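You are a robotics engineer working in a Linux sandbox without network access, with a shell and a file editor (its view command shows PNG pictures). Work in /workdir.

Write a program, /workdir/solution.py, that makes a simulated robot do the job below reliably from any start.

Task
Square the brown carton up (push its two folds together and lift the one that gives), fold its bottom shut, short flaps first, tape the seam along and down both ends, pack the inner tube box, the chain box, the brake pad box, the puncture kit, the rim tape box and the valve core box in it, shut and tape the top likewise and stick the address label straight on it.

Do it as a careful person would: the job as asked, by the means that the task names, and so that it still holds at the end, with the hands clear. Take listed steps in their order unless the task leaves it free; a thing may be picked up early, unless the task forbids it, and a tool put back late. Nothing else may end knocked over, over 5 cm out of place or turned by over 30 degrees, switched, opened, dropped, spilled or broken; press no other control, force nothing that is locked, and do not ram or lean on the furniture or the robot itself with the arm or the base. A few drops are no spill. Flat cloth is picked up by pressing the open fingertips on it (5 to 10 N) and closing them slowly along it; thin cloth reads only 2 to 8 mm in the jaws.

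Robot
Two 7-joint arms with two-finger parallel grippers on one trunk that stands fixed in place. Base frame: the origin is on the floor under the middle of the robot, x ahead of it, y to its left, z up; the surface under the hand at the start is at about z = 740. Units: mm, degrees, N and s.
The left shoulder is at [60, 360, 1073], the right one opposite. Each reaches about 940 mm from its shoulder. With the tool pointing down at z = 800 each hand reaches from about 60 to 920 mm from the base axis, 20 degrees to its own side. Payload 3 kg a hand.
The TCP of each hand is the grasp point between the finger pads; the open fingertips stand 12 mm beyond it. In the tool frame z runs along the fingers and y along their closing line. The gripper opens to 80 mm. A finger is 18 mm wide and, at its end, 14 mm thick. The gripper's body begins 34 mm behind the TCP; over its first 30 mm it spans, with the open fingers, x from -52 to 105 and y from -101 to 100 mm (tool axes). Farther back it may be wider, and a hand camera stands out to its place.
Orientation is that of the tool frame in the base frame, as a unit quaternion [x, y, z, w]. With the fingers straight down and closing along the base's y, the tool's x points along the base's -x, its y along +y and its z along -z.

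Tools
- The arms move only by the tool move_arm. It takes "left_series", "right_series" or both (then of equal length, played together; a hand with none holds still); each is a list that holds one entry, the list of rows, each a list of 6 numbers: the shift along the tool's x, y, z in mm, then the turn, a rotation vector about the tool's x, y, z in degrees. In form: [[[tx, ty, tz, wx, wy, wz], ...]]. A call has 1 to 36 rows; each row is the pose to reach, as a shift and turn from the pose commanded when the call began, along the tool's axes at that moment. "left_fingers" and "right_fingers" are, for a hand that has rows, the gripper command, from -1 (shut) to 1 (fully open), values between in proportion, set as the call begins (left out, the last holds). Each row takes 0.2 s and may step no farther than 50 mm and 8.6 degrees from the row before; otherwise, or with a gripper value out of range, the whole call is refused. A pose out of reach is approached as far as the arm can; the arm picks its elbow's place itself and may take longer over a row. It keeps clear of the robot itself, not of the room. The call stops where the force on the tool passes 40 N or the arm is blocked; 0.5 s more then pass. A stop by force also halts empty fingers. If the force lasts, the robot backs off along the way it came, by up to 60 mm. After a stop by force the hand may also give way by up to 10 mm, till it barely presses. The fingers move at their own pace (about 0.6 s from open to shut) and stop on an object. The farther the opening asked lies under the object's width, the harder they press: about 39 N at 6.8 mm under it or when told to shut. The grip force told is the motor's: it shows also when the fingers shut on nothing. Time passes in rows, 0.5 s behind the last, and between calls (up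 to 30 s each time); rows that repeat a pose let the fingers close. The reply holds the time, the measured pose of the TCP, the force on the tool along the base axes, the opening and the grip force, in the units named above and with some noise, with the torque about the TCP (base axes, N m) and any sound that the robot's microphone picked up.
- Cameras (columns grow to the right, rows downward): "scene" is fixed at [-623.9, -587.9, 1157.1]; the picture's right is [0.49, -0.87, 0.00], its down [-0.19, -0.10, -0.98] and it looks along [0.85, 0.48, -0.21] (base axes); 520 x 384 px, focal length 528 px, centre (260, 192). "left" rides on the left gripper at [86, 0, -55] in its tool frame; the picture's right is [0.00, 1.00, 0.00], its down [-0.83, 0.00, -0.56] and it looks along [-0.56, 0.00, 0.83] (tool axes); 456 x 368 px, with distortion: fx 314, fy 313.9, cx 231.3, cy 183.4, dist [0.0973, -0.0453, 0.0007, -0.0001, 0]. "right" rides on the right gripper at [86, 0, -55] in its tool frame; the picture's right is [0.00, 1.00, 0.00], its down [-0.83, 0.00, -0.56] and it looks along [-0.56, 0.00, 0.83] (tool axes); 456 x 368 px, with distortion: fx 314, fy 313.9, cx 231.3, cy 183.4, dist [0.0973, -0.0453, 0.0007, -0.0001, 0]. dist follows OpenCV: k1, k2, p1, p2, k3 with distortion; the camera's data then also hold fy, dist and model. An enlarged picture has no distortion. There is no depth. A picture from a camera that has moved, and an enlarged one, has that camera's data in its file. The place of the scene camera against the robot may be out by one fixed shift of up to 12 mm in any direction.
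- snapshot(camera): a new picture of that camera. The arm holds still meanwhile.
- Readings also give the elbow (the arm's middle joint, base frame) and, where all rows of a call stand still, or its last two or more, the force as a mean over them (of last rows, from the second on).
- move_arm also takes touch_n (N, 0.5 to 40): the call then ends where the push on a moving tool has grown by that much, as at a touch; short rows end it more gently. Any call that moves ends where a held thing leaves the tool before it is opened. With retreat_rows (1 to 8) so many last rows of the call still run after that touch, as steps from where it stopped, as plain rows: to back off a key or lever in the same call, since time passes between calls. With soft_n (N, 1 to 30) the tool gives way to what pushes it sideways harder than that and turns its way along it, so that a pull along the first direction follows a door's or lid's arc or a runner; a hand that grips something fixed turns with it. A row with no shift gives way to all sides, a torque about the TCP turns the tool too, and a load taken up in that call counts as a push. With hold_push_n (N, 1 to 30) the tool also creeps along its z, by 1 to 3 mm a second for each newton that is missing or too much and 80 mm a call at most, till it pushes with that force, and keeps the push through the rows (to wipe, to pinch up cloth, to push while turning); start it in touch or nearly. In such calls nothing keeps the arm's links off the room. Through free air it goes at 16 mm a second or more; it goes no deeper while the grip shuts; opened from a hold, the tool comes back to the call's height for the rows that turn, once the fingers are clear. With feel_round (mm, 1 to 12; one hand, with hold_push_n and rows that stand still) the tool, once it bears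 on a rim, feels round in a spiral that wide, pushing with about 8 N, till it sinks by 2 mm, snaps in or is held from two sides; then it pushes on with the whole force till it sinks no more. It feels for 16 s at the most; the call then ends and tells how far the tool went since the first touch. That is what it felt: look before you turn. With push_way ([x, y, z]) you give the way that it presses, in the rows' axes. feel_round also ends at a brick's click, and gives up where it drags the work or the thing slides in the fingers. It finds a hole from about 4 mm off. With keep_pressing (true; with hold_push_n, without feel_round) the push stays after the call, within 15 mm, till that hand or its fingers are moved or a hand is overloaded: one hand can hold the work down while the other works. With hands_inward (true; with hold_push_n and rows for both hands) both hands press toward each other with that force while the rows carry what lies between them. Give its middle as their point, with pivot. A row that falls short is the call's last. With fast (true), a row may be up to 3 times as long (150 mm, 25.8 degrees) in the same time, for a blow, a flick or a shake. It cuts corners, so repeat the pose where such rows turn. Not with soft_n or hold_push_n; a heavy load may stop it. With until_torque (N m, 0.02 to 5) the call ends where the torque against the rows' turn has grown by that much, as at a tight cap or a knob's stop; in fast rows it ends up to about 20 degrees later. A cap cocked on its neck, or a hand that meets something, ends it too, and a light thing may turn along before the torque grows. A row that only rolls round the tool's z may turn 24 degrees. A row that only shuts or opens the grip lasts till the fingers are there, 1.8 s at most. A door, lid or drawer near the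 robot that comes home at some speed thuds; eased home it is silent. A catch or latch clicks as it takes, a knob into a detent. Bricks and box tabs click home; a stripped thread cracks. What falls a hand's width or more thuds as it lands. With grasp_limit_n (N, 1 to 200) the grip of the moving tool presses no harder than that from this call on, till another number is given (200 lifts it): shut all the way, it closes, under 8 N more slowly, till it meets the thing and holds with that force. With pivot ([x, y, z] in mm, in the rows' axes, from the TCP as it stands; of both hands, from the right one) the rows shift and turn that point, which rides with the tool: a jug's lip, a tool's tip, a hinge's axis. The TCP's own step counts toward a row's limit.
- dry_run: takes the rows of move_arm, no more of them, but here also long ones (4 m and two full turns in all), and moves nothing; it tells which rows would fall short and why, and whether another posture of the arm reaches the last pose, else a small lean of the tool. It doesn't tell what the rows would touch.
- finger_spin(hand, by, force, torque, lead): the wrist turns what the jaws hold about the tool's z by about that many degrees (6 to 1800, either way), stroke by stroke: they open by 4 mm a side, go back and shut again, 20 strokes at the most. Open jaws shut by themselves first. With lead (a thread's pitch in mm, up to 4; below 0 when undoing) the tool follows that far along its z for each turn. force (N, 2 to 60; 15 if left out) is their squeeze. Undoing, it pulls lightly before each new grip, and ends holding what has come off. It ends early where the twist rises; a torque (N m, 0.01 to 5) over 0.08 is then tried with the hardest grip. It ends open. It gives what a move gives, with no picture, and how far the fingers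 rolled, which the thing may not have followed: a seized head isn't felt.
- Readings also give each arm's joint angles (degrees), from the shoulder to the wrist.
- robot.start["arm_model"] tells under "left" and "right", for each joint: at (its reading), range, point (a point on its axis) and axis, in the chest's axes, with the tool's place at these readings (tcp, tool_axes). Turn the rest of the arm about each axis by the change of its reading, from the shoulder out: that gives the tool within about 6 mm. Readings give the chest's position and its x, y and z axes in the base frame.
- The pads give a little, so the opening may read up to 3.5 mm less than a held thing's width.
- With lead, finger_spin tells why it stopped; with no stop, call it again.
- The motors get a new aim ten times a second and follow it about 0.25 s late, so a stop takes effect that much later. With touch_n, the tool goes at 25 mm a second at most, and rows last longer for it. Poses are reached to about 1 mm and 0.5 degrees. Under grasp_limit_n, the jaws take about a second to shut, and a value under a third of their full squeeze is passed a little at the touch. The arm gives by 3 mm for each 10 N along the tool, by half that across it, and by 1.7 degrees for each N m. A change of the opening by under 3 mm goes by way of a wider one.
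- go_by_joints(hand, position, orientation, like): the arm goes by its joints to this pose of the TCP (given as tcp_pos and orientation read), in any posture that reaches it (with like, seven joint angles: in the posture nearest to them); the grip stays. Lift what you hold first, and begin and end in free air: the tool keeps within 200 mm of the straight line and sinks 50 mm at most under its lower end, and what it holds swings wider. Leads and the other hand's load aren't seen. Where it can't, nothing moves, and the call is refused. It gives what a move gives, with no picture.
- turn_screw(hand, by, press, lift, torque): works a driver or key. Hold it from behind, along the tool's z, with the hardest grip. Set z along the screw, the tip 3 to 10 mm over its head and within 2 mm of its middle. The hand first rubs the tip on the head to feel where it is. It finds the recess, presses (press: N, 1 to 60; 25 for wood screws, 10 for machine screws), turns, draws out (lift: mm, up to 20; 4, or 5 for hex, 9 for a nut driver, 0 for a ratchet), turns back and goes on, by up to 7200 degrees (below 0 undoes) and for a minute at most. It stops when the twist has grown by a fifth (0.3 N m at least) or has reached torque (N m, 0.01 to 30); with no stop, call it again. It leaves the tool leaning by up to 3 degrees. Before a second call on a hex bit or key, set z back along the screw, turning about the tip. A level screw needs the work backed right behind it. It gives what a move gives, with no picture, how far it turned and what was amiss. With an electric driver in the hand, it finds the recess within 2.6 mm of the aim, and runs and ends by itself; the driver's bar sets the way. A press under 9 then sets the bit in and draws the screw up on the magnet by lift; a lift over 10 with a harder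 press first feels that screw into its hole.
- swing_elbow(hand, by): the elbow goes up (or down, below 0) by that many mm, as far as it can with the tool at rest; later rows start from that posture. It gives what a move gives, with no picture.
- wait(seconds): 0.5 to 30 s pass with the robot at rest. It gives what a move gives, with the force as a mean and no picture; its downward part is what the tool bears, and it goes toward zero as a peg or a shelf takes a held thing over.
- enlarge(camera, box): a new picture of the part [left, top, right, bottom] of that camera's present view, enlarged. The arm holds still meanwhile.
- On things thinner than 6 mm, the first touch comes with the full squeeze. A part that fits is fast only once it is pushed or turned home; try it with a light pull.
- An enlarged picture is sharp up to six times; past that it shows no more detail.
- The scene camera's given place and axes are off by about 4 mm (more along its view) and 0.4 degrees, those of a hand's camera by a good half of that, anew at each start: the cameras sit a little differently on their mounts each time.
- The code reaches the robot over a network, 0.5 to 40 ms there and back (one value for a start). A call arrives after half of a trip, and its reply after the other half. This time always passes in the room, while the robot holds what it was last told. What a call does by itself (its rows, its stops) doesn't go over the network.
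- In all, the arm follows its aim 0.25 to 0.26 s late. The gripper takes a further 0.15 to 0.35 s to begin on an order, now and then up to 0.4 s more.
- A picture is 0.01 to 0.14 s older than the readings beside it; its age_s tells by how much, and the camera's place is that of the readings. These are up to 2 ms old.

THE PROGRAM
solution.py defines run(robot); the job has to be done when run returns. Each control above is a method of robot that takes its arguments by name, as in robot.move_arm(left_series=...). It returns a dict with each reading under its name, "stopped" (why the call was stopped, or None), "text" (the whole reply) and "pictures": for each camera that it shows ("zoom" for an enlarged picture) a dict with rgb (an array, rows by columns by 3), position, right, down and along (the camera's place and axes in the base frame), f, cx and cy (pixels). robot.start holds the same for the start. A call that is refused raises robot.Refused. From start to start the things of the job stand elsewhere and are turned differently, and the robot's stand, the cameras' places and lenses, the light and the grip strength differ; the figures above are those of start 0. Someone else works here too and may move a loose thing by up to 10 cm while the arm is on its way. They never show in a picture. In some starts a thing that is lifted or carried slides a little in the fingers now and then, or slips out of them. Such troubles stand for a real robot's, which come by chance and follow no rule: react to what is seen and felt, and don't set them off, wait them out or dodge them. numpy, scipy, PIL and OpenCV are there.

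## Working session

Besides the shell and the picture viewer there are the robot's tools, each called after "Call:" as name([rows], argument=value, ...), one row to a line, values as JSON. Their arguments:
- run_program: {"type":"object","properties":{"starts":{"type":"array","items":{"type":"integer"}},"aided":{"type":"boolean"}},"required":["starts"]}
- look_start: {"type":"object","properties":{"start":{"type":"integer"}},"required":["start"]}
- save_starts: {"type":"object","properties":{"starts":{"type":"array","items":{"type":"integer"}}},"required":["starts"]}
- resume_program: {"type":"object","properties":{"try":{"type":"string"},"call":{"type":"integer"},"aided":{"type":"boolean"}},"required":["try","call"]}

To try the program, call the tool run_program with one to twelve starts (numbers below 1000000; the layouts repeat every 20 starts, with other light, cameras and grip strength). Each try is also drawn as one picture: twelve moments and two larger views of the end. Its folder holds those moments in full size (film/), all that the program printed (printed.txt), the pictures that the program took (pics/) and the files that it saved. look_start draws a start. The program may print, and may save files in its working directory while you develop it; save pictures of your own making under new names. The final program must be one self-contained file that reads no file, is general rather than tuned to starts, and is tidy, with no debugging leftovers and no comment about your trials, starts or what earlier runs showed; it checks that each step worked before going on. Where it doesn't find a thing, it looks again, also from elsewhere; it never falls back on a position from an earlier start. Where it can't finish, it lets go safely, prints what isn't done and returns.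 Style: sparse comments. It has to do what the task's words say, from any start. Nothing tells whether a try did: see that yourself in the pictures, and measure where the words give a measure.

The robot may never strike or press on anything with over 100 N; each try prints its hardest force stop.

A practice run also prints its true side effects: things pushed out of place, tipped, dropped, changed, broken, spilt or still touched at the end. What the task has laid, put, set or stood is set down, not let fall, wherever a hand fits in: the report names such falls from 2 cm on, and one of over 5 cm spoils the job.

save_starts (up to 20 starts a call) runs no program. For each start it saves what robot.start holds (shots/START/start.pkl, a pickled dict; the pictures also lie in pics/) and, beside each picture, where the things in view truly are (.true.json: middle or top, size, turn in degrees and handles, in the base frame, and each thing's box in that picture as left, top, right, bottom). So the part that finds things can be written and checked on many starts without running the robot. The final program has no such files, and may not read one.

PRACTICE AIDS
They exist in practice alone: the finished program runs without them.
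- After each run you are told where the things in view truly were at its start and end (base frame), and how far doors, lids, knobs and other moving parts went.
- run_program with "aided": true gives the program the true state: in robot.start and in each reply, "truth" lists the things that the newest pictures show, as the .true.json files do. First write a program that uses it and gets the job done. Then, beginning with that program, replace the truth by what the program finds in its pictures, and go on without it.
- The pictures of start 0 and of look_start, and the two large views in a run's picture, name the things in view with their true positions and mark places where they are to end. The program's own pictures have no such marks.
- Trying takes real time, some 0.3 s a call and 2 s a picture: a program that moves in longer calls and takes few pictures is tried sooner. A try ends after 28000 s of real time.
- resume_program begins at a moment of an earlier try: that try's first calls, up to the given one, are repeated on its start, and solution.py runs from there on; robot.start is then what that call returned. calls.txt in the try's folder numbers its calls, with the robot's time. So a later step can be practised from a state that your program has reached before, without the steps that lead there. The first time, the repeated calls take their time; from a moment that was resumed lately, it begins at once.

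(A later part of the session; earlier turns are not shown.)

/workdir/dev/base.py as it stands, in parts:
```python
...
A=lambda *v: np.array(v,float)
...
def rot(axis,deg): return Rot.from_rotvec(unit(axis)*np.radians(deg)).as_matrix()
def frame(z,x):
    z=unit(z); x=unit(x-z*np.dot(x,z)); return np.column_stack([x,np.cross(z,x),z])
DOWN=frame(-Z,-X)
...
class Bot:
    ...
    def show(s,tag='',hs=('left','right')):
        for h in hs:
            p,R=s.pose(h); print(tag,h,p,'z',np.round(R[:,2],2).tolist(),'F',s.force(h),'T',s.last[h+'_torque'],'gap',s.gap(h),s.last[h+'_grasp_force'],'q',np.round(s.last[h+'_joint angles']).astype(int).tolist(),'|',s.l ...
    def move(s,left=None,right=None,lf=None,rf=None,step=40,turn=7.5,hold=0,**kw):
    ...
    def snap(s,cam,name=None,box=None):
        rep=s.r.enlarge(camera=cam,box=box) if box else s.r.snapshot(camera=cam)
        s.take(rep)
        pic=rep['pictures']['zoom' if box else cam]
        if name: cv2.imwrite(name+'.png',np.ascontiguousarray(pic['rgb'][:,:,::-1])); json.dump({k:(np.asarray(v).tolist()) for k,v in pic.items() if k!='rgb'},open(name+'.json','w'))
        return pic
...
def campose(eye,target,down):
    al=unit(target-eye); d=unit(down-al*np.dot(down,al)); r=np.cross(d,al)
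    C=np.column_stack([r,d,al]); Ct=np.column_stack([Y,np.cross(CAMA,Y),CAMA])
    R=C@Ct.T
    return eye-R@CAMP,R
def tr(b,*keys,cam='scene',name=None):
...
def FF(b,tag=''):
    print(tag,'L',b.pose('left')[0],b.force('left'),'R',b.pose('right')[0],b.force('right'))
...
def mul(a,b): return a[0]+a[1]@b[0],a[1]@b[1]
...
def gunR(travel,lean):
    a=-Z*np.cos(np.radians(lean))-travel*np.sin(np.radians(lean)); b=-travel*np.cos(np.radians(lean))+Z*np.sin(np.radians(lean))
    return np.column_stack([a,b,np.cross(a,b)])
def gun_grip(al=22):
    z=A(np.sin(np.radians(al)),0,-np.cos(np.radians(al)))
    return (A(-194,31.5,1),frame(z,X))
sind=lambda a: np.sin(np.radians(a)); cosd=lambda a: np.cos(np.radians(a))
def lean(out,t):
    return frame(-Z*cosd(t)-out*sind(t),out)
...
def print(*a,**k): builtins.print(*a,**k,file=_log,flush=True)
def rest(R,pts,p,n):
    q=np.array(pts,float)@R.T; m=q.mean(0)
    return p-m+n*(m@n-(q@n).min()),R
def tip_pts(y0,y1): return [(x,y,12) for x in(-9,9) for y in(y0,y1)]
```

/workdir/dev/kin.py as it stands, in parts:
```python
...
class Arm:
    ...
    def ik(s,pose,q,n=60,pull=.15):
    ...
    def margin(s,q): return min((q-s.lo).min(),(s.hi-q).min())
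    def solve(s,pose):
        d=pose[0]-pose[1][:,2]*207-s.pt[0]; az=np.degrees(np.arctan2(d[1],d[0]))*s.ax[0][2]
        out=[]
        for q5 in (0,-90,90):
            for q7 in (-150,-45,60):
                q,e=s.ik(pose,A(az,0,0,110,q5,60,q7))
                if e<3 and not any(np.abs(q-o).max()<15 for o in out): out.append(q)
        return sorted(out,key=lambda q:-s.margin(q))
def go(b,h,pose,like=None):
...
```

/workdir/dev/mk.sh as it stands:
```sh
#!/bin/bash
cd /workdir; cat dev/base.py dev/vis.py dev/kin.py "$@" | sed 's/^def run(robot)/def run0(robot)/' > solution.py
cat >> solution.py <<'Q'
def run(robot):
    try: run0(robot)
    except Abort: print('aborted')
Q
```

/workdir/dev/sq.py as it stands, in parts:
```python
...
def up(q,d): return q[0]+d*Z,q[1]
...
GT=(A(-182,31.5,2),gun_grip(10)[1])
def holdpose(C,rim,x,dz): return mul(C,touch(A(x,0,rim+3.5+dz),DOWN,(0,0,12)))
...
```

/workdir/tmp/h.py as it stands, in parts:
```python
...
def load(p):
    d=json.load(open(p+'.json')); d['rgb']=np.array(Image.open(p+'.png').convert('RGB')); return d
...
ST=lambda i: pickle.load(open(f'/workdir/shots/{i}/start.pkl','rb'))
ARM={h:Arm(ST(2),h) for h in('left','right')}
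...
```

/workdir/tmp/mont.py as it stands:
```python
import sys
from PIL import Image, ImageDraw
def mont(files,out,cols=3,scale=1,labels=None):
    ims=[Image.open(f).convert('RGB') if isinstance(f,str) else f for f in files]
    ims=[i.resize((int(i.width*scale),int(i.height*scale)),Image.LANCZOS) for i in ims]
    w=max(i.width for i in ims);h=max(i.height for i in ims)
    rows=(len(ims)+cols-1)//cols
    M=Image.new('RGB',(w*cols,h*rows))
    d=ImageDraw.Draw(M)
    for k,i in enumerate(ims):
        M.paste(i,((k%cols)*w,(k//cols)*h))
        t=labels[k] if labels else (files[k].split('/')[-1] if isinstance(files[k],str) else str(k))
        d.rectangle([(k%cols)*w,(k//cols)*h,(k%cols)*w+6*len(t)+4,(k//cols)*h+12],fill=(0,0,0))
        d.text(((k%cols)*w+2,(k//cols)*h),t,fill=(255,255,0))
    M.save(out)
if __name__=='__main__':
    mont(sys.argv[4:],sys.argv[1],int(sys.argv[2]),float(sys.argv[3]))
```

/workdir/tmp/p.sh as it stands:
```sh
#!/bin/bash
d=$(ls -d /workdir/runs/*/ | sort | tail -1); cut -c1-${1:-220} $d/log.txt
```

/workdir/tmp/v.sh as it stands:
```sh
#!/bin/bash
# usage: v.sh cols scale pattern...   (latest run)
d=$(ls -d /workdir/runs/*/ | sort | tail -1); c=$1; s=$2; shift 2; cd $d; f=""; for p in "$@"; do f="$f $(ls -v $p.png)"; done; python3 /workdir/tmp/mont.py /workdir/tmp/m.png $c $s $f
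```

Call:
resume_program(try="029_start2", call=122, aided=true)

```text
start 2: the program ran to its end; ended at 205 s after 15 calls; force stops 0; side effects: spares carton back bottom is still touched; tape gun is still touched; picture: runs/030_start2/film.png
truly, at the start (base frame, mm): brown carton middle [423.0, 100.0, 742.0], turned -90.0 degrees; inner tube box middle [420.0, 412.0, 761.0], turned 117.0 degrees; brown carton inside top [378.0, 100.0, 818.0], turned -90.0 degrees; chain box middle [314.0, 415.0, 754.0], turned 84.0 degrees; brake pad box middle [600.0, 31.0, 755.0], turned -131.0 degrees; puncture kit middle [638.0, 167.0, 751.0], turned -103.0 degrees; rim tape box middle [671.0, 353.0, 752.0], turned 77.0 degrees; valve core box middle [512.0, 381.0, 752.0], turned -127.0 degrees; address label middle [423.0, -410.0, 815.0], turned -90.0 degrees; brown carton back top flap middle [512.0, -50.0, 751.0], turned to 0.0 degrees (shut 90.0, open 0.0); brown carton back wall middle [423.0, -50.0, 751.0], turned to 178.0 degrees (shut 90.0, open 0.0); brown carton back bottom flap middle [334.0, -50.0, 751.0], turned to 0.0 degrees (shut 90.0, open 0.0); brown carton front top flap middle [512.0, 100.0, 742.0], turned to 0.0 degrees (shut 90.0, open 0.0); red tape gun middle [452.0, -254.0, 769.0], turned 0.0 degrees; brown carton left top flap middle [508.0, 135.0, 748.0], turned to 0.0 degrees (shut 90.0, open 0.0); brown carton left wall middle [423.0, 135.0, 748.0], turned to 2.0 degrees (shut 90.0, open 0.0)
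truly, at the end (base frame, mm): brown carton middle [426.0, -53.0, 866.0], turned 0.0 degrees; inner tube box middle [420.0, 412.0, 761.0], turned 117.0 degrees; brown carton inside top [426.0, 23.0, 911.0], turned 0.0 degrees; chain box middle [314.0, 415.0, 754.0], turned 84.0 degrees; brake pad box middle [600.0, 31.0, 755.0], turned -131.0 degrees; puncture kit middle [638.0, 167.0, 751.0], turned -103.0 degrees; rim tape box middle [671.0, 353.0, 752.0], turned 77.0 degrees; valve core box middle [512.0, 381.0, 752.0], turned -127.0 degrees; address label middle [423.0, -410.0, 815.0], turned -90.0 degrees; brown carton left bottom flap middle [352.0, 24.0, 910.0], turned to 94.5 degrees (shut 90.0, open 0.0); brown carton front bottom flap middle [426.0, -15.0, 917.0], turned to 89.9 degrees (shut 90.0, open 0.0); brown carton back bottom flap middle [425.0, 62.0, 917.0], turned to 89.9 degrees (shut 90.0, open 0.0); red tape gun middle [554.0, 27.0, 1071.0], turned -172.0 degrees; brown carton left wall middle [314.0, 23.0, 866.0], turned to 90.1 degrees (shut 90.0, open 0.0); brown carton back wall middle [425.0, 100.0, 866.0], turned to 89.9 degrees (shut 90.0, open 0.0); brown carton right bottom flap middle [500.0, 24.0, 909.0], turned to 96.5 degrees (shut 90.0, open 0.0)
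truly, parts that move: brown carton back top flap turns from 90 (shut) to 0 (open) degrees: 0 at the start, 0 to 1.5 on the way, 0.4 at the end; brown carton back wall turns from 90 (shut) to 0 (open) degrees: 178 at the start, 89.9 to 178 on the way, 89.9 at the end; brown carton back bottom flap turns from 90 (shut) to 0 (open) degrees: 0 at the start, 0 to 90.5 on the way, 89.9 at the end; brown carton front top flap turns from 90 (shut) to 0 (open) degrees: 0 at the start, 0 to 0 on the way, 0 at the end; brown carton left top flap turns from 90 (shut) to 0 (open) degrees: 0 at the start, 0 to 0 on the way, -0 at the end; brown carton left wall turns from 90 (shut) to 0 (open) degrees: 2 at the start, 2 to 90.1 on the way, 90.1 at the end; brown carton front bottom flap turns from 90 (shut) to 0 (open) degrees: 79.7 at the start, 48.9 to 90.4 on the way, 89.9 at the end; brown carton left bottom flap turns from 90 (shut) to 0 (open) degrees: 94.5 at the start, 94.5 to 94.5 on the way, 94.5 at the end
```

```bash
cd /workdir; tmp/p.sh; tmp/v.sh 2 1 a c d z
```

```text
 L [379.6  18.9 930.5] [ 0.1  0.5 20.3] R [ 651.1 -101.8 1182.2] [-0.3 -0.1 -5. ]
 L [379.6  18.9 930.5] [ 0.   1.1 19. ] R [ 605.8   23.7 1047.1] [-0.1  0.6 -4.2]
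 left [379.6  18.9 930.5] z [0.01, -0.01, -1.0] F [ 0.   1.1 19. ] T [0.22, 0.07, -0.04] gap 41.8 0.1 q [56, -1, -9, 143, 0, 37, 47] | None
 right [ 605.8   23.7 1047.1] z [-0.14, 0.97, -0.18] F [-0.1  0.6 -4.2] T [-0.05, 0.1, -0.01] gap 21.9 39.3 q [18, 22, 2, 109, 90, 74, -130] | None
STOP stopped in row 6 (right hand): the force on the tool changed by as much as was asked; the 
 L [379.9  18.6 933.3] [-1.4  0.   6.6] R [ 587.4   20.  1047.6] [ 1.5  0.6 -4.5]
    C[427.0, -54.0, 866.0] y0.0 t90 bbf=87.9 bw=92.6 fbf=87.2 lbf=94.5 ltf=-0 lw=87.4 red tape gun[605.0, 24.0, 1005.0] y3.0 t90
x 128.14324216585737
 L [379.7  18.5 933.3] [-2.3  0.5  7.4] R [ 588.5   21.3 1045.1] [ 3.7 -0.2 -4.5]
    C[427.0, -54.0, 866.0] y0.0 t90 bbf=88 bw=92.6 fbf=87.2 lbf=94.5 ltf=-0 lw=87.4 red tape gun[606.0, 25.0, 1003.0] y-5.0 t90
 L [379.4  18.6 933.1] [-2.9  0.1  6. ] R [ 589.1   22.1 1070.7] [ 3.7  0.  -3.2]
    C[427.0, -54.0, 866.0] y0.0 t90 bbf=88.1 bw=92.6 fbf=87.4 lbf=94.5 ltf=-0 lw=87.4 red tape gun[606.0, 26.0, 1028.0] y-20.0 t90
 L [379.4  18.6 933.1] [-1.9  1.3  5.7] R [ 590.    22.3 1100.1] [ 2.1 -0.6 -2.8]
    C[427.0, -54.0, 866.0] y0.0 t90 bbf=88.2 bw=92.6 fbf=87.4 lbf=94.5 ltf=-0 lw=87.4 red tape gun[607.0, 26.0, 1057.0] y25.0 t90
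 L [379.5  18.5 932.8] [-1.5  0.5  6.3] R [ 580.9   23.  1113. ] [ 3.7  0.1 -0.8]
    C[427.0, -54.0, 866.0] y0.0 t90 bbf=88.6 bw=92.1 fbf=87.7 lbf=94.5 ltf=-0 lw=87.9 red tape gun[598.0, 27.0, 1071.0] y9.0 t90
 L [379.3  18.8 931.4] [-2.  -0.7  2.8] R [ 538.5   23.1 1113.9] [1.2 0.1 3. ]
    C[426.0, -53.0, 866.0] y0.0 t90 bbf=89.9 bw=89.9 fbf=89.9 lbf=94.5 ltf=-0 lw=90.1 red tape gun[554.0, 27.0, 1071.0] y-172.0 t90
```

View /workdir/tmp/m.png

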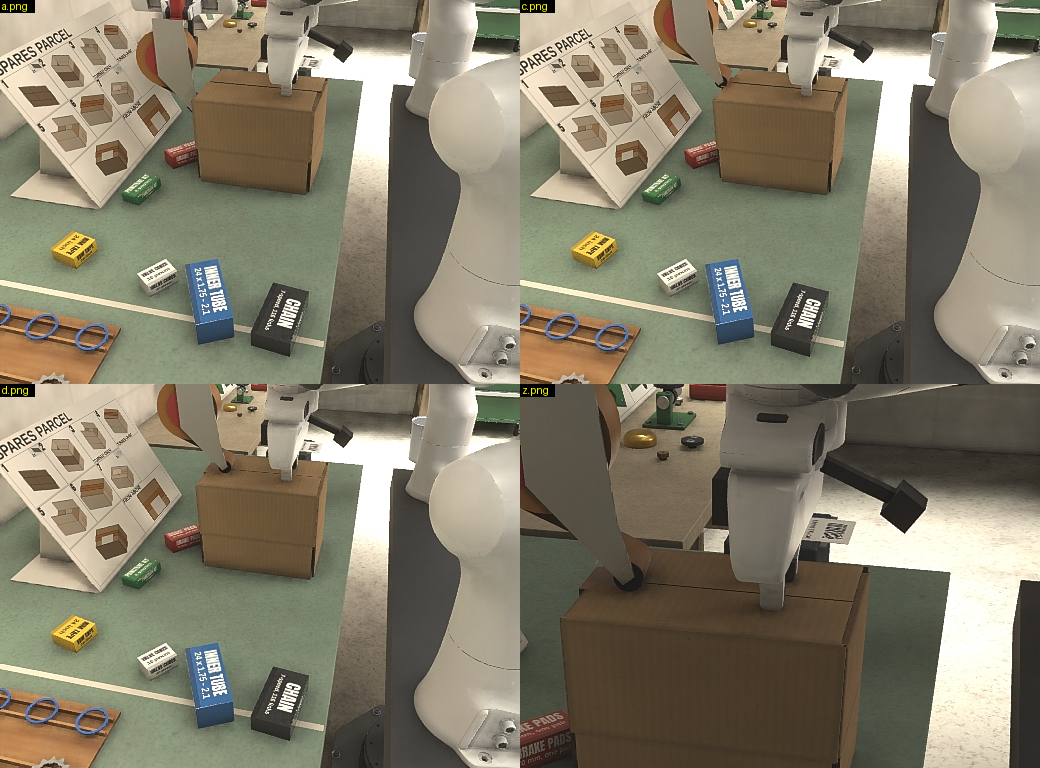

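```bash
cd /workdir; cat > dev/e1.py <<'E'
def run(robot):
    b=Bot(robot)
    D=(A(430.5,24,740),np.eye(3))
    gt=(GT[0],rot(X,-8)@GT[1])
    def Gp(x,z,ln): return mul(mul(D,(A(x,0,z),gunR(-X,ln))),gt)
    b.cmd['right']=Gp(75,190.5,0)
    b.move(left=up(b.cmd['left'],100)); FF(b); tr(b)
    b.move(left=(A(380,250,1080),DOWN),lf=80)
    b.move(right=Gp(0,190.5,0),step=5,hold=2); FF(b); tr(b,'gun',name='d')
    b.snap('scene','z',[180,40,330,150])
    p=campose(A(520,200,1050),A(500,24,920),-Y)
    go(b,'left',p); b.snap('left','l'); b.show()
E
dev/mk.sh dev/sq.py dev/e1.py
```

```text
(no output)
```

Call:
resume_program(try="030_start2", call=137, aided=true)

```text
start 2: the program ran to its end; ended at 215 s after 8 calls; force stops 0; side effects: tape gun is still touched; picture: runs/031_start2/film.png
truly, at the start (base frame, mm): brown carton middle [423.0, 100.0, 742.0], turned -90.0 degrees; inner tube box middle [420.0, 412.0, 761.0], turned 117.0 degrees; brown carton inside top [378.0, 100.0, 818.0], turned -90.0 degrees; chain box middle [314.0, 415.0, 754.0], turned 84.0 degrees; brake pad box middle [600.0, 31.0, 755.0], turned -131.0 degrees; puncture kit middle [638.0, 167.0, 751.0], turned -103.0 degrees; rim tape box middle [671.0, 353.0, 752.0], turned 77.0 degrees; valve core box middle [512.0, 381.0, 752.0], turned -127.0 degrees; address label middle [423.0, -410.0, 815.0], turned -90.0 degrees; brown carton back top flap middle [512.0, -50.0, 751.0], turned to 0.0 degrees (shut 90.0, open 0.0); brown carton back wall middle [423.0, -50.0, 751.0], turned to 178.0 degrees (shut 90.0, open 0.0); brown carton back bottom flap middle [334.0, -50.0, 751.0], turned to 0.0 degrees (shut 90.0, open 0.0); brown carton front top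 flap middle [512.0, 100.0, 742.0], turned to 0.0 degrees (shut 90.0, open 0.0); red tape gun middle [452.0, -254.0, 769.0], turned 0.0 degrees; brown carton left top flap middle [508.0, 135.0, 748.0], turned to 0.0 degrees (shut 90.0, open 0.0); brown carton left wall middle [423.0, 135.0, 748.0], turned to 2.0 degrees (shut 90.0, open 0.0)
truly, at the end (base frame, mm): brown carton middle [426.0, -53.0, 866.0], turned 0.0 degrees; inner tube box middle [420.0, 412.0, 761.0], turned 117.0 degrees; brown carton inside top [426.0, 23.0, 911.0], turned 0.0 degrees; chain box middle [314.0, 415.0, 754.0], turned 84.0 degrees; brake pad box middle [600.0, 31.0, 755.0], turned -131.0 degrees; puncture kit middle [638.0, 167.0, 751.0], turned -103.0 degrees; rim tape box middle [671.0, 353.0, 752.0], turned 77.0 degrees; valve core box middle [512.0, 381.0, 752.0], turned -127.0 degrees; address label middle [423.0, -410.0, 815.0], turned -90.0 degrees; red tape gun middle [480.0, 27.0, 1071.0], turned -170.0 degrees; brown carton right bottom flap middle [500.0, 24.0, 909.0], turned to 96.5 degrees (shut 90.0, open 0.0); brown carton back bottom flap middle [425.0, 62.0, 917.0], turned to 89.9 degrees (shut 90.0, open 0.0); brown carton right wall middle [538.0, 24.0, 866.0], turned to 90.1 degrees (shut 90.0, open 0.0); brown carton front bottom flap middle [426.0, -15.0, 917.0], turned to 89.9 degrees (shut 90.0, open 0.0); brown carton back wall middle [425.0, 100.0, 866.0], turned to 89.9 degrees (shut 90.0, open 0.0); brown carton left bottom flap middle [352.0, 24.0, 910.0], turned to 94.5 degrees (shut 90.0, open 0.0)
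truly, parts that move: brown carton back top flap turns from 90 (shut) to 0 (open) degrees: 0 at the start, 0 to 0 on the way, 0 at the end; brown carton back wall turns from 90 (shut) to 0 (open) degrees: 178 at the start, 89.9 to 178 on the way, 89.9 at the end; brown carton back bottom flap turns from 90 (shut) to 0 (open) degrees: 0 at the start, 0 to 90.5 on the way, 89.9 at the end; brown carton front top flap turns from 90 (shut) to 0 (open) degrees: 0 at the start, 0 to 0 on the way, 0 at the end; brown carton left top flap turns from 90 (shut) to 0 (open) degrees: 0 at the start, 0 to 0 on the way, -0 at the end; brown carton left wall turns from 90 (shut) to 0 (open) degrees: 2 at the start, 2 to 90.1 on the way, 90.1 at the end; brown carton left bottom flap turns from 90 (shut) to 0 (open) degrees: 94.5 at the start, 94.5 to 94.5 on the way, 94.5 at the end; brown carton front bottom flap turns from 90 (shut) to 0 (open) degrees: 90.3 at the start, 87.2 to 90.4 on the way, 89.9 at the end
```

```bash
cd /workdir; tmp/p.sh; tmp/v.sh 3 1 d z l
```

```text
 L [ 380.1   20.9 1030.8] [-0.2 -0.6 -0.9] R [ 538.3   23.3 1114. ] [ 2.  -0.3  3.8]
    C[426.0, -53.0, 866.0] y0.0 t90 bbf=89.9 bw=89.9 fbf=89.9 lbf=94.5 lw=90.1 rbf=96.5
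 L [ 382.9  252.3 1079.3] [0.3 0.  0.6] R [ 463.9   23.  1113.8] [0.2 0.  0.9]
    C[426.0, -53.0, 866.0] y0.0 t90 bbf=89.9 bw=89.9 fbf=89.9 lbf=94.5 rbf=96.5 red tape gun[480.0, 27.0, 1071.0] y-171.0 t90 rw=90.1
 left [ 516.7  100.6 1025.9] z [-0.14, -0.32, -0.94] F [-0.3  0.1  0.2] T [-0.03, -0.02, -0.03] gap 79.7 0.2 q [26, 0, -2, 127, 25, 56, -79] | None
 right [ 463.8   23.1 1113.8] z [-0.14, 0.97, -0.17] F [ 0.4 -0.5  1.2] T [-0.09, 0.16, 0.01] gap 21.9 38.9 q [21, -4, 6, 134, 94, 70, -129] | None
```

View /workdir/tmp/m.png

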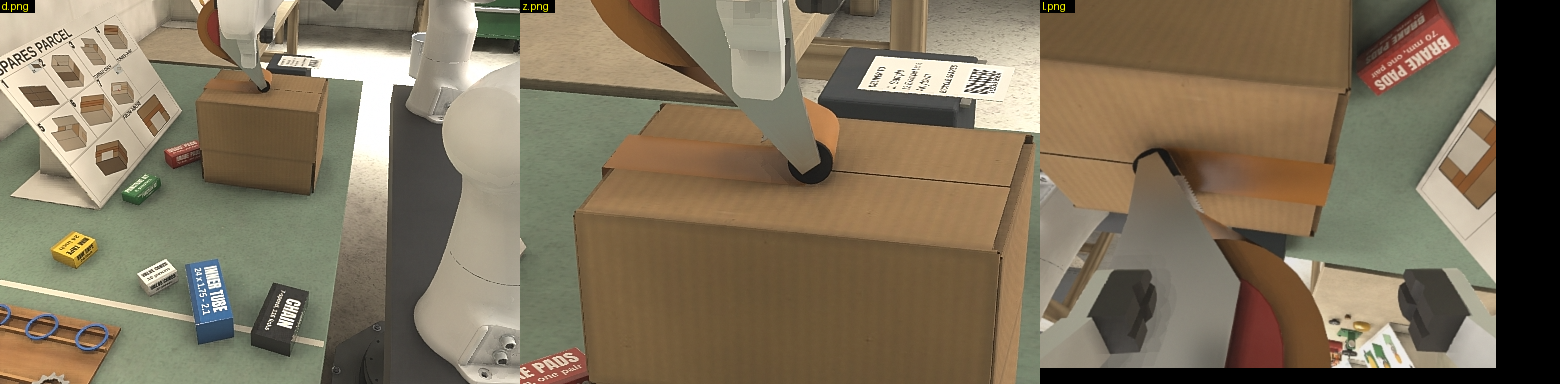

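```bash
cd /workdir; cat > tmp/k1.py <<'E'
exec(open('/workdir/tmp/h.py').read())
import glob
print(ARM['right'].lo,ARM['right'].hi)
for i in range(20):
    T={}
    for f in glob.glob(f'/workdir/shots/{i}/pics/*.true.json'):
        for t in json.load(open(f))['things']: T[t['name']]=t
    s=ST(i); o=[i]
    for k in('brown carton','red tape gun','address label'):
        o.append((T[k]['centre'][:2],T[k]['yaw']) if k in T else None)
    print(*o,s['chest position'],np.round(ARM['right'].pt[1]),np.round(Arm(s,'right').pt[1]))
gt=(A(-182,31.5,2),rot(X,-8)@gun_grip(10)[1])
a=ARM['right']
def path(cx,cy,yaw,l1=48):
    D=(A(cx,cy,740),rot(Z,yaw))
    P=[(140,125,0),(125,190,0),(60,192,0),(0,192,10),(-60,192,25),(-113,192,l1),(-126,180,l1),(-126,125,l1),(-130,125,25)]
    q=A(18,22,2,109,90,74,-130); m=[]
    for x,z,ln in P:
        q,e=a.ik(mul(mul(D,(A(x,0,z),gunR(-X,ln))),gt),q); m.append(a.margin(q) if e<3 else -e)
    return min(m),q
for cx,cy in((390,20),(390,120),(430,24),(430,130),(500,0),(500,150),(610,0),(610,200)):
    print(cx,cy,[(y,int(path(cx,cy,y)[0])) for y in(30,15,0,-15,-30,-45,-60,-90)])
print(path(430,24,0),path(430,24,-30))
E
python3 tmp/k1.py
```

```text
[-164.  -99. -164.    6. -164.  -33. -209.] [164.  99. 164. 174. 164. 179. 119.]
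0 ([389.0, 147.0], -82.0) ([495.0, -196.0], -3.0) ([441.0, -360.0], -85.0) [-0.2, 0.1, 1072.8] [  60. -360. 1073.] [  60. -360. 1073.]
1 None ([546.0, -327.0], 2.0) ([470.0, -504.0], -99.0) [0.0, -0.2, 1073.0] [  60. -360. 1073.] [  60. -360. 1073.]
2 ([423.0, 100.0], -90.0) ([452.0, -254.0], 0.0) ([423.0, -410.0], -90.0) [0.2, -0.2, 1072.9] [  60. -360. 1073.] [  60. -360. 1073.]
3 ([477.0, 198.0], -87.0) ([586.0, -135.0], -10.0) ([470.0, -314.0], -80.0) [-0.0, -0.0, 1073.1] [  60. -360. 1073.] [  60. -360. 1073.]
4 ([404.0, 204.0], -82.0) ([483.0, -126.0], 5.0) ([488.0, -325.0], -84.0) [-0.0, 0.0, 1073.1] [  60. -360. 1073.] [  60. -360. 1073.]
5 None None ([434.0, -405.0], -102.0) [0.0, 0.1, 1073.0] [  60. -360. 1073.] [  60. -360. 1073.]
6 ([523.0, 50.0], -90.0) ([552.0, -305.0], 0.0) ([523.0, -460.0], -90.0) [-0.2, -0.2, 1073.0] [  60. -360. 1073.] [  60. -360. 1073.]
7 ([523.0, 50.0], -90.0) None ([523.0, -460.0], -90.0) [0.1, 0.1, 1073.1] [  60. -360. 1073.] [  60. -360. 1073.]
8 ([573.0, 200.0], -90.0) None ([573.0, -310.0], -90.0) [0.1, 0.1, 1073.0] [  60. -360. 1073.] [  60. -360. 1073.]
9 ([548.0, 39.0], -89.0) None ([607.0, -446.0], -95.0) [-0.1, 0.1, 1073.1] [  60. -360. 1073.] [  60. -360. 1073.]
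10 ([517.0, 92.0], -87.0) None ([471.0, -412.0], -84.0) [-0.0, -0.1, 1073.2] [  60. -360. 1073.] [  60. -360. 1073.]
11 ([532.0, 92.0], -85.0) None ([559.0, -399.0], -88.0) [-0.2, 0.0, 1073.1] [  60. -360. 1073.] [  60. -360. 1073.]
12 ([389.0, 35.0], -76.0) None ([454.0, -465.0], -77.0) [-0.1, -0.1, 1073.2] [  60. -360. 1073.] [  60. -360. 1073.]
13 ([525.0, 167.0], -70.0) ([557.0, -188.0], 4.0) ([435.0, -353.0], -100.0) [-0.1, -0.2, 1073.0] [  60. -360. 1073.] [  60. -360. 1073.]
14 None ([518.0, -327.0], 10.0) ([473.0, -501.0], -103.0) [0.2, 0.2, 1073.0] [  60. -360. 1073.] [  60. -360. 1073.]
15 None None ([402.0, -470.0], -79.0) [-0.0, 0.1, 1073.1] [  60. -360. 1073.] [  60. -360. 1073.]
16 ([614.0, 18.0], -92.0) None ([647.0, -467.0], -96.0) [-0.1, -0.0, 1072.9] [  60. -360. 1073.] [  60. -360. 1073.]
17 ([494.0, 114.0], -94.0) None ([509.0, -414.0], -75.0) [-0.1, 0.2, 1073.0] [  60. -360. 1073.] [  60. -360. 1073.]
18 ([606.0, 203.0], -79.0) ([632.0, -141.0], 1.0) ([505.0, -300.0], -91.0) [-0.0, -0.1, 1072.9] [  60. -360. 1073.] [  60. -360. 1073.]
19 ([468.0, -6.0], -74.0) ([497.0, -330.0], -9.0) ([500.0, -518.0], -85.0) [0.1, -0.2, 1073.2] [  60. -360. 1073.] [  60. -360. 1073.]
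390 20 [(30, -69), (15, -164), (0, -43), (-15, -46), (-30, -11), (-45, 7), (-60, 2), (-90, -268)]
390 120 [(30, 5), (15, 6), (0, 1), (-15, -30), (-30, 1), (-45, 2), (-60, -81), (-90, -259)]
430 24 [(30, 1), (15, -67), (0, -11), (-15, -46), (-30, -13), (-45, 5), (-60, 5), (-90, -288)]
430 130 [(30, 11), (15, 11), (0, 6), (-15, -36), (-30, -14), (-45, -89), (-60, -76), (-90, -414)]
500 0 [(30, 13), (15, 3), (0, 3), (-15, 1), (-30, -33), (-45, 1), (-60, 5), (-90, -243)]
500 150 [(30, -38), (15, 12), (0, 2), (-15, -44), (-30, -19), (-45, -43), (-60, -131), (-90, -375)]
610 0 [(30, -78), (15, -28), (0, 12), (-15, 5), (-30, -25), (-45, -17), (-60, -46), (-90, -198)]
610 200 [(30, -157), (15, -102), (0, -37), (-15, 5), (-30, -15), (-45, 8), (-60, -70), (-90, -348)]
(np.float64(-11.240234412423002), array([  36.5,  -28.4,   15.5,  166.5,  123.7,   55.4, -166.6])) (np.float64(-13.255865621818792), array([  -9.3,  -69.2,   85.6,  151.5,  163. ,   41.4, -125.8]))
```

```bash
cd /workdir; cat > tmp/k1.py <<'E'
exec(open('/workdir/tmp/h.py').read())
a=ARM['right']
def grip(al,cs): return (A(-182,31.5,2),frame(A(sind(al),0,-cosd(al)),cs*X))
def path(d,rel,gt,rim=177,l1=48):
    D=(A(60+d*cosd(45),-360+d*sind(45),740),rot(Z,-45+rel))
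    P=[(140,rim-52,0),(125,rim+13,0),(60,rim+15,0),(0,rim+15,10),(-60,rim+15,25),(-113,rim+15,l1),(-126,rim-52,l1),(-130,rim-52,25)]
    W=[mul(mul(D,(A(x,0,z),gunR(-X,ln))),gt) for x,z,ln in P]
    best=(-99,0,0)
    for q in a.solve(W[0])[:2]:
        q0=q; m=[]
        for w in W:
            q,e=a.ik(w,q); m.append(a.margin(q) if e<3 else -e)
        if min(m)>best[0]: best=(min(m),q0,q)
    return best
for cs in(1,-1):
  for al in(10,30):
    for d in(480,560,640,720):
        R=[path(d,r,grip(al,cs)) for r in(-30,-15,0,15,30,45,60)]
        print(cs,al,d,[int(r[0]) for r in R],np.round(R[3][1]),np.round(R[3][2]))
E
time python3 tmp/k1.py
```

```text
1 10 480 [1, -99, 1, 4, -81, -99, -99] [ 110.  -90.  -98.  133. -134.    6.   39.] [ 128.  -46.  -66.  164. -159.   56.  102.]
1 10 560 [-99, -99, -3, -30, -99, 1, -39] [  18.    6.    5.  131.  127.   48. -146.] [ -15.  -88.   92.  146.  163.   37. -108.]
1 10 640 [-99, -99, 4, -19, -87, 6, 8] [ -41.   88.   82.  103. -132.    2.   43.] [ -25.   62.   88.  137. -163.   51.   84.]
1 10 720 [4, -99, 5, -21, -59, -9, -99] [ -25.   82.   75.   84. -118.   -5.   37.] [ -15.   63.   82.  120. -163.   44.   84.]
1 30 480 [7, 17, 17, 21, 10, -35, -99] [  52.   -8.  -27.  140.  102.   28. -126.] [  1. -68.  86. 152. 131.  17. -89.]
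1 30 560 [22, 25, 18, 18, 11, 3, -51] [  22.    5.    6.  126.  103.   28. -122.] [-16. -69.  89. 141. 132.  23. -92.]
1 30 640 [4, 29, 22, 13, 10, 5, 10] [  23.   17.    8.  111.   97.   24. -116.] [ 148.   59.  -84.  125.  135.   17. -104.]
1 30 720 [-99, 25, 26, 24, 9, 8, -99] [ -4.  37.  47.  97.  61.   6. -95.] [ 129.   52.  -72.  108.  133.   11. -111.]
-1 10 480 [4, -99, 3, -26, -44, -99, -99] [ 19.  -5.  -1. 145. 124.  53.  33.] [  2. -89.  93. 158. 163.  32.  76.]
-1 10 560 [8, -99, 1, -34, -76, 4, -27] [ 19.   6.   4. 131. 127.  48.  34.] [-15. -85.  91. 146. 163.  37.  69.]
-1 10 640 [12, -99, -99, -33, -85, 14, 12] [ -40.   83.   81.  100. -142.   -1. -123.] [  43.    4.   20.  133. -163.   38.  -34.]
-1 10 720 [16, -99, 2, -42, -59, 18, -99] [ -24.   80.   73.   82. -123.   -7. -136.] [  32.   17.   29.  117. -163.   34.  -40.]
-1 30 480 [13, 20, 24, 24, 12, -30, -99] [ 23.  -7.   1. 140. 103.  32.  55.] [  1. -58.  84. 149. 140.  10.  74.]
-1 30 560 [27, 29, 5, 24, 10, 1, -8] [ 23.   5.   5. 126. 103.  28.  58.] [-16. -58.  89. 138. 138.  15.  74.]
-1 30 640 [33, 28, 32, 18, 8, 2, 12] [ -39.   58.   71.  112.  -78.    3. -165.] [ -54.  -14.  112.  122. -145.    9.  -45.]
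-1 30 720 [-99, 30, 24, 26, 7, -36, -99] [ -26.   64.   69.   96.  -67.    8. -177.] [  50.   17.    7.  110. -131.   14.  -74.]
real	1m11.535s
user	1m9.488s
sys	0m0.176s
```

```bash
cd /workdir; cat > tmp/k2.py <<'E'
exec(open('/workdir/tmp/h.py').read())
a=ARM['right']
def grip(al,cs): return (A(-182,31.5,2),frame(A(sind(al),0,-cosd(al)),cs*X))
rng=np.random.default_rng(0)
def best(w):
    out=[]
    for k in range(25):
        q,e=a.ik(w,rng.uniform(a.lo,a.hi)*.7,n=80)
        if e<3: out.append(q)
    out.sort(key=lambda q:-a.margin(q))
    return (int(a.margin(out[0])),np.round(out[0]).astype(int).tolist()) if out else None
for c,yaw in(((452,-254),0),((483,-126),5),((497,-330),-9),((632,-141),1),((420,-330),0)):
    R=rot(Z,yaw); G=(A(*c,770)+R@A(140,-48,0),R)
    for cs in(1,-1):
        print(c,cs,[best(mul(G,grip(al,cs))) for al in(20,30,40)])
E
time python3 tmp/k2.py
```

```text
(452, -254) 1 [(24, [-22, 20, 25, 150, -134, 12, -46]), (18, [-40, 23, 45, 155, -146, 27, -38]), (9, [110, -47, -118, 162, -154, 52, -56])]
(452, -254) -1 [(23, [84, 33, -48, 150, 132, 14, -87]), (18, [106, 52, -59, 155, 146, 27, -81]), (4, [-87, 72, 60, 165, -159, 64, 98])]
(483, -126) 1 [(34, [17, 24, 4, 139, -112, 7, -54]), (32, [12, 23, 13, 141, -132, 19, -32]), (24, [-36, 41, 57, 150, -139, 50, -47])]
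(483, -126) -1 [(35, [79, 34, -32, 138, 115, 3, -66]), (28, [-58, -71, 119, 145, 127, 33, -44]), (21, [-54, -77, 122, 144, 143, 28, -50])]
(497, -330) 1 [(28, [-35, 24, 26, 146, -128, 12, -56]), (22, [-63, 33, 53, 151, -140, 31, -54]), (11, [-74, 42, 60, 156, -153, 46, -53])]
(497, -330) -1 [(28, [63, 32, -42, 145, 128, 11, -89]), (23, [91, 54, -59, 151, 141, 29, -80]), (8, [86, -71, -118, 160, -156, 60, 98])]
(632, -141) 1 [(51, [-25, 44, 41, 123, -92, 28, -92]), (51, [-12, 38, 29, 122, -113, 22, -66]), (30, [-1, 35, 20, 123, -133, 25, -40])]
(632, -141) -1 [(39, [60, 41, -28, 124, 71, 6, -30]), (42, [75, 52, -42, 120, 113, 10, -61]), (27, [91, 67, -55, 121, 136, 18, -67])]
(420, -330) 1 [(18, [65, 24, -45, 156, 145, 14, 60]), (11, [-85, -43, 119, 163, 153, 33, 76]), None]
(420, -330) -1 [(15, [78, 30, -53, 158, 138, 20, -105]), (9, [-79, -51, 119, 164, 150, 38, -93]), None]
real	0m54.116s
user	0m48.418s
sys	0m0.362s
```

```bash
cd /workdir; cat > dev/e1.py <<'E'
def run(robot):
    b=Bot(robot)
    D=(A(425.5,23.5,740),np.eye(3))
    def Gp(x,z,ln): return mul(mul(D,(A(x,0,z),gunR(-X,ln))),GT)
    b.cmd['right']=mul(mul(D,(A(5,0,190.5),gunR(-X,0))),(GT[0],rot(X,-8)@GT[1]))
    b.move(left=(A(480,200,1050),DOWN))
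    b.move(right=[Gp(-30,190.5,10),Gp(-90,190.5,30)],step=8,hold=2); b.show(hs=['right']); tr(b,'gun',name='a')
    b.move(left=holdpose(D,177,70,60)); b.move(left=holdpose(D,177,70,-7),step=10,hold=2); FF(b)
    b.move(right=Gp(-108,190.5,45),step=8,hold=2); b.show(hs=['right']); tr(b,'gun',name='b')
    b.move(right=[Gp(-111-10*sind(a),180.5+10*cosd(a),45) for a in range(0,91,15)],step=5,hold=2); b.show(hs=['right']); tr(b,'gun',name='c')
    b.move(right=Gp(-121,127,45),step=6,hold=2); b.show(hs=['right']); tr(b,'gun',name='d')
    b.snap('scene','z1',[250,50,370,140])
    for ln in (38,32,26,20):
        rep=b.move(right=Gp(-121,127,ln),turn=2,hold=2); b.show(hs=['right']); print(rep['text'][-200:] if 'ound' in rep['text'] else ''); b.snap('scene','y%d'%ln,[270,70,350,130])
    b.move(right=Gp(-140,127,20),step=5,hold=2); b.show(hs=['right']); b.snap('scene','z2',[270,70,350,130])
    b.move(right=Gp(-140,220,20),step=10,hold=2); b.show(hs=['right']); b.snap('scene','z3',[250,50,370,140])
E
dev/mk.sh dev/sq.py dev/e1.py
```

```text
(no output)
```

Call:
resume_program(try="031_start2", call=145, aided=true)

```text
start 2: the program ran to its end; ended at 229 s after 6 calls; force stops 0; side effects: tape gun is still touched; picture: runs/032_start2/film.png
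truly, at the start (base frame, mm): brown carton middle [423.0, 100.0, 742.0], turned -90.0 degrees; inner tube box middle [420.0, 412.0, 761.0], turned 117.0 degrees; brown carton inside top [378.0, 100.0, 818.0], turned -90.0 degrees; chain box middle [314.0, 415.0, 754.0], turned 84.0 degrees; brake pad box middle [600.0, 31.0, 755.0], turned -131.0 degrees; puncture kit middle [638.0, 167.0, 751.0], turned -103.0 degrees; rim tape box middle [671.0, 353.0, 752.0], turned 77.0 degrees; valve core box middle [512.0, 381.0, 752.0], turned -127.0 degrees; address label middle [423.0, -410.0, 815.0], turned -90.0 degrees; brown carton back top flap middle [512.0, -50.0, 751.0], turned to 0.0 degrees (shut 90.0, open 0.0); brown carton back wall middle [423.0, -50.0, 751.0], turned to 178.0 degrees (shut 90.0, open 0.0); brown carton back bottom flap middle [334.0, -50.0, 751.0], turned to 0.0 degrees (shut 90.0, open 0.0); brown carton front top flap middle [512.0, 100.0, 742.0], turned to 0.0 degrees (shut 90.0, open 0.0); red tape gun middle [452.0, -254.0, 769.0], turned 0.0 degrees; brown carton left top flap middle [508.0, 135.0, 748.0], turned to 0.0 degrees (shut 90.0, open 0.0); brown carton left wall middle [423.0, 135.0, 748.0], turned to 2.0 degrees (shut 90.0, open 0.0)
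truly, at the end (base frame, mm): brown carton middle [426.0, -55.0, 866.0], turned 0.0 degrees; inner tube box middle [420.0, 412.0, 761.0], turned 117.0 degrees; brown carton inside top [426.0, 22.0, 911.0], turned 0.0 degrees; chain box middle [314.0, 415.0, 754.0], turned 84.0 degrees; brake pad box middle [600.0, 31.0, 755.0], turned -131.0 degrees; puncture kit middle [638.0, 167.0, 751.0], turned -103.0 degrees; rim tape box middle [671.0, 353.0, 752.0], turned 77.0 degrees; valve core box middle [512.0, 381.0, 752.0], turned -127.0 degrees; address label middle [423.0, -410.0, 815.0], turned -90.0 degrees; brown carton right bottom flap middle [500.0, 22.0, 909.0], turned to 96.5 degrees (shut 90.0, open 0.0); red tape gun middle [308.0, 23.0, 1079.0], turned -1.0 degrees; brown carton front bottom flap middle [426.0, -17.0, 917.0], turned to 89.9 degrees (shut 90.0, open 0.0); brown carton back bottom flap middle [425.0, 61.0, 917.0], turned to 89.9 degrees (shut 90.0, open 0.0); brown carton right wall middle [538.0, 23.0, 866.0], turned to 90.1 degrees (shut 90.0, open 0.0); brown carton back wall middle [425.0, 99.0, 866.0], turned to 89.9 degrees (shut 90.0, open 0.0); brown carton left bottom flap middle [352.0, 22.0, 910.0], turned to 94.5 degrees (shut 90.0, open 0.0)
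truly, parts that move: brown carton back top flap turns from 90 (shut) to 0 (open) degrees: 0 at the start, 0 to 0 on the way, 0 at the end; brown carton back wall turns from 90 (shut) to 0 (open) degrees: 178 at the start, 89.9 to 178 on the way, 89.9 at the end; brown carton back bottom flap turns from 90 (shut) to 0 (open) degrees: 0 at the start, 0 to 89.9 on the way, 89.9 at the end; brown carton front top flap turns from 90 (shut) to 0 (open) degrees: 0 at the start, 0 to 0 on the way, 0 at the end; brown carton left top flap turns from 90 (shut) to 0 (open) degrees: 0 at the start, 0 to 0 on the way, 0 at the end; brown carton left wall turns from 90 (shut) to 0 (open) degrees: 2 at the start, 2 to 90.1 on the way, 90.1 at the end; brown carton left bottom flap turns from 90 (shut) to 0 (open) degrees: 94.5 at the start, 94.5 to 94.5 on the way, 94.5 at the end; brown carton front bottom flap turns from 90 (shut) to 0 (open) degrees: 89.9 at the start, 89.9 to 89.9 on the way, 89.9 at the end
```

```bash
cd /workdir; tmp/p.sh; tmp/v.sh 3 .9 b d z1 y38 y32 y26 y20 z2 z3
```

```text
 right [ 273.1   22.7 1107.6] z [0.08, 0.98, -0.15] F [-0.1  0.7  0.7] T [0.04, -0.17, 0.02] gap 21.8 39.0 q [33, -38, 20, 165, 129, 50, -162] | None
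    C[426.0, -53.0, 866.0] y0.0 t90 bbf=89.9 bw=89.9 fbf=89.9 lbf=94.5 lw=90.1 rbf=96.5 red tape gun[309.0, 24.0, 1079.0] y0.0 t90
STOP stopped in row 7 (left hand): the arm was blocked; the commanded pose is now the measured 
 left [496.7  20.4 943.8] z [0.0, -0.01, -1.0] F [ 0.7 -0.2  1.1] T [0.02, -0.01, 0.01] gap 79.7 0.1 q [-14, 17, 53, 125, -19, 46, 51] | stopped in row 7 (left hand): the arm was blocked; the commanded pose is now the me
 right [ 273.    21.9 1108.1] z [0.08, 0.98, -0.16] F [1.4 0.  1.4] T [0.03, -0.05, -0.02] gap 21.8 39.3 q [33, -38, 20, 165, 128, 50, -161] | stopped in row 7 (left hand): the arm was blocked; the commanded pose is now 
    C[426.0, -55.0, 866.0] y0.0 t90 bbf=89.9 bw=89.9 fbf=89.9 lbf=94.5 rbf=96.5 rw=90.1
abortedls: cannot access 'b.png': No such file or directory
ls: cannot access 'd.png': No such file or directory
ls: cannot access 'z1.png': No such file or directory
ls: cannot access 'y38.png': No such file or directory
ls: cannot access 'y32.png': No such file or directory
ls: cannot access 'y26.png': No such file or directory
ls: cannot access 'y20.png': No such file or directory
ls: cannot access 'z2.png': No such file or directory
ls: cannot access 'z3.png': No such file or directory
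Traceback (most recent call last):
  File "/workdir/tmp/mont.py", line 17, in <module>
    mont(sys.argv[4:],sys.argv[1],int(sys.argv[2]),float(sys.argv[3]))
    ~~~~^^^^^^^^^^^^^^^^^^^^^^^^^^^^^^^^^^^^^^^^^^^^^^^^^^^^^^^^^^^^^^
  File "/workdir/tmp/mont.py", line 6, in mont
    w=max(i.width for i in ims);h=max(i.height for i in ims)
ValueError: max() iterable argument is empty
```

View /workdir/tmp/m.png

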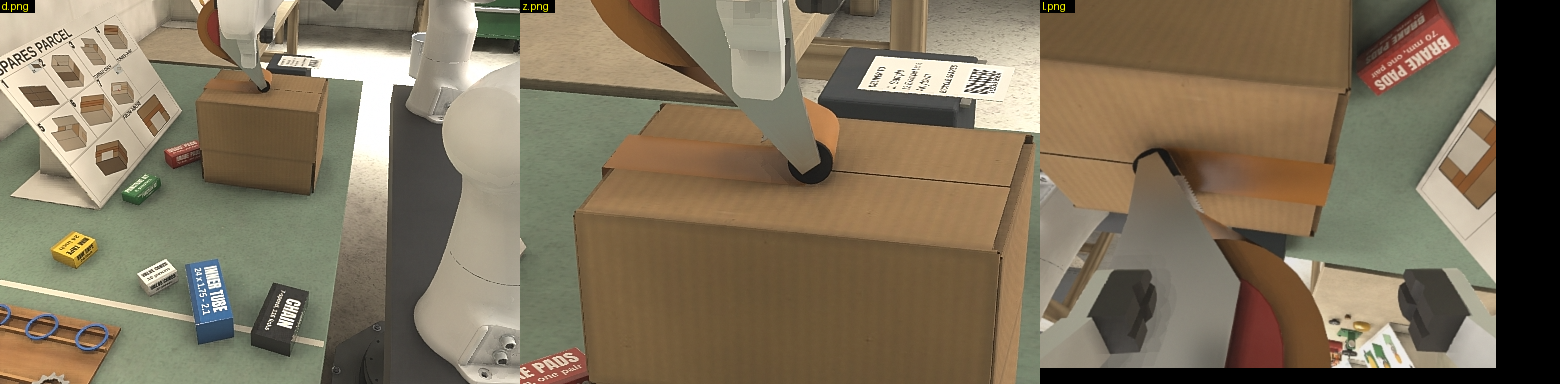

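```bash
cd /workdir; tmp/v.sh 2 1.3 a stop
```

```text
(no output)
```

View /workdir/tmp/m.png

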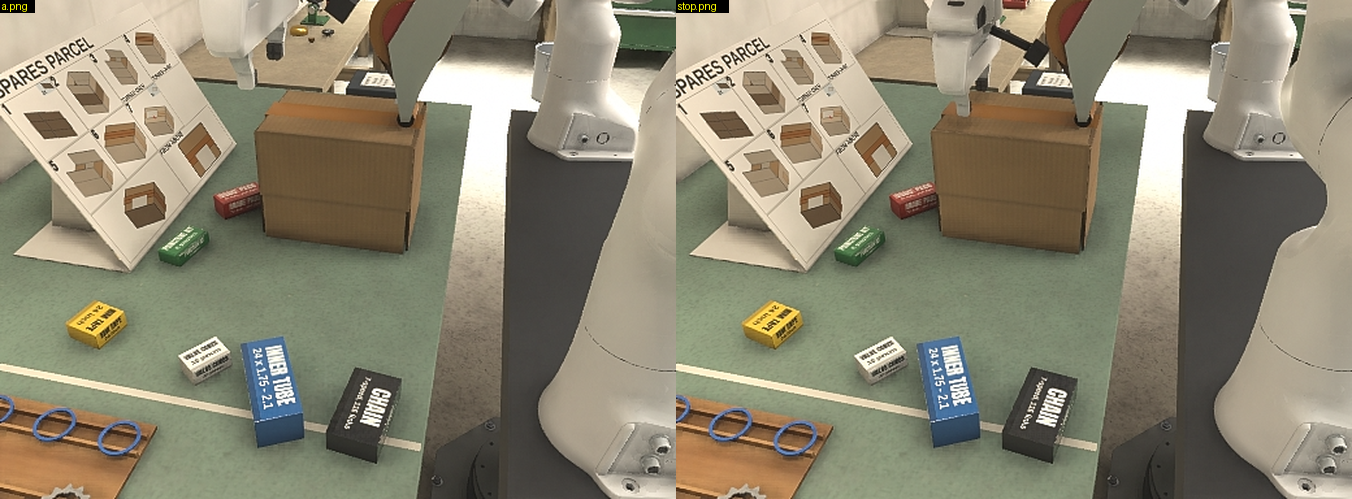

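```bash
cd /workdir; python3 - <<'E'
s=open('dev/e1.py').read()
s=s.replace("    b.move(left=(A(480,200,1050),DOWN))\n","    HP=lambda dz: mul(D,rest(lean(Y,35),tip_pts(-30,30),A(30,55,180.5+dz),Z))\n    go(b,'left',HP(100))\n")
s=s.replace("b.move(left=holdpose(D,177,70,60)); b.move(left=holdpose(D,177,70,-7),step=10,hold=2)","b.move(left=HP(10),lf=50); b.move(left=HP(-6),step=5,hold=2)")
open('dev/e1.py','w').write(s)
E
dev/mk.sh dev/sq.py dev/e1.py
```

```text
(no output)
```

Call:
resume_program(try="031_start2", call=145, aided=true)

```text
start 2: the program ran to its end; ended at 237 s after 16 calls; force stops 1, the hardest at 42 N; side effects: spares carton back bottom is still touched; tape gun is still touched; picture: runs/033_start2/film.png
truly, at the start (base frame, mm): brown carton middle [423.0, 100.0, 742.0], turned -90.0 degrees; inner tube box middle [420.0, 412.0, 761.0], turned 117.0 degrees; brown carton inside top [378.0, 100.0, 818.0], turned -90.0 degrees; chain box middle [314.0, 415.0, 754.0], turned 84.0 degrees; brake pad box middle [600.0, 31.0, 755.0], turned -131.0 degrees; puncture kit middle [638.0, 167.0, 751.0], turned -103.0 degrees; rim tape box middle [671.0, 353.0, 752.0], turned 77.0 degrees; valve core box middle [512.0, 381.0, 752.0], turned -127.0 degrees; address label middle [423.0, -410.0, 815.0], turned -90.0 degrees; brown carton back top flap middle [512.0, -50.0, 751.0], turned to 0.0 degrees (shut 90.0, open 0.0); brown carton back wall middle [423.0, -50.0, 751.0], turned to 178.0 degrees (shut 90.0, open 0.0); brown carton back bottom flap middle [334.0, -50.0, 751.0], turned to 0.0 degrees (shut 90.0, open 0.0); brown carton front top flap middle [512.0, 100.0, 742.0], turned to 0.0 degrees (shut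 90.0, open 0.0); red tape gun middle [452.0, -254.0, 769.0], turned 0.0 degrees; brown carton left top flap middle [508.0, 135.0, 748.0], turned to 0.0 degrees (shut 90.0, open 0.0); brown carton left wall middle [423.0, 135.0, 748.0], turned to 2.0 degrees (shut 90.0, open 0.0)
truly, at the end (base frame, mm): brown carton middle [496.0, -43.0, 866.0], turned 9.0 degrees; inner tube box middle [420.0, 412.0, 761.0], turned 117.0 degrees; brown carton inside top [483.0, 33.0, 911.0], turned 9.0 degrees; chain box middle [314.0, 415.0, 754.0], turned 84.0 degrees; brake pad box middle [637.0, 46.0, 755.0], turned -127.0 degrees; puncture kit middle [638.0, 167.0, 751.0], turned -103.0 degrees; rim tape box middle [671.0, 353.0, 752.0], turned 77.0 degrees; valve core box middle [512.0, 381.0, 752.0], turned -127.0 degrees; address label middle [423.0, -410.0, 815.0], turned -90.0 degrees; brown carton back bottom flap middle [476.0, 71.0, 917.0], turned to 89.9 degrees (shut 90.0, open 0.0); red tape gun middle [266.0, 22.0, 1019.0], turned -3.0 degrees; brown carton back wall middle [470.0, 109.0, 866.0], turned to 89.9 degrees (shut 90.0, open 0.0); brown carton left bottom flap middle [410.0, 21.0, 910.0], turned to 94.4 degrees (shut 90.0, open 0.0); brown carton front bottom flap middle [489.0, -5.0, 917.0], turned to 89.9 degrees (shut 90.0, open 0.0); brown carton right bottom flap middle [556.0, 45.0, 909.0], turned to 96.5 degrees (shut 90.0, open 0.0); brown carton left wall middle [372.0, 15.0, 866.0], turned to 90.1 degrees (shut 90.0, open 0.0)
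truly, parts that move: brown carton back top flap turns from 90 (shut) to 0 (open) degrees: 0 at the start, 0 to 0 on the way, 0 at the end; brown carton back wall turns from 90 (shut) to 0 (open) degrees: 178 at the start, 89.9 to 178 on the way, 89.9 at the end; brown carton back bottom flap turns from 90 (shut) to 0 (open) degrees: 0 at the start, 0 to 89.9 on the way, 89.9 at the end; brown carton front top flap turns from 90 (shut) to 0 (open) degrees: 0 at the start, 0 to 0 on the way, 0 at the end; brown carton left top flap turns from 90 (shut) to 0 (open) degrees: 0 at the start, 0 to 0 on the way, 0 at the end; brown carton left wall turns from 90 (shut) to 0 (open) degrees: 2 at the start, 2 to 90.1 on the way, 90.1 at the end; brown carton right bottom flap turns from 90 (shut) to 0 (open) degrees: 96.5 at the start, 96.5 to 96.5 on the way, 96.5 at the end; brown carton right wall turns from 90 (shut) to 0 (open) degrees: 90.1 at the start, 90.1 to 90.1 on the way, 90.1 at the end
```

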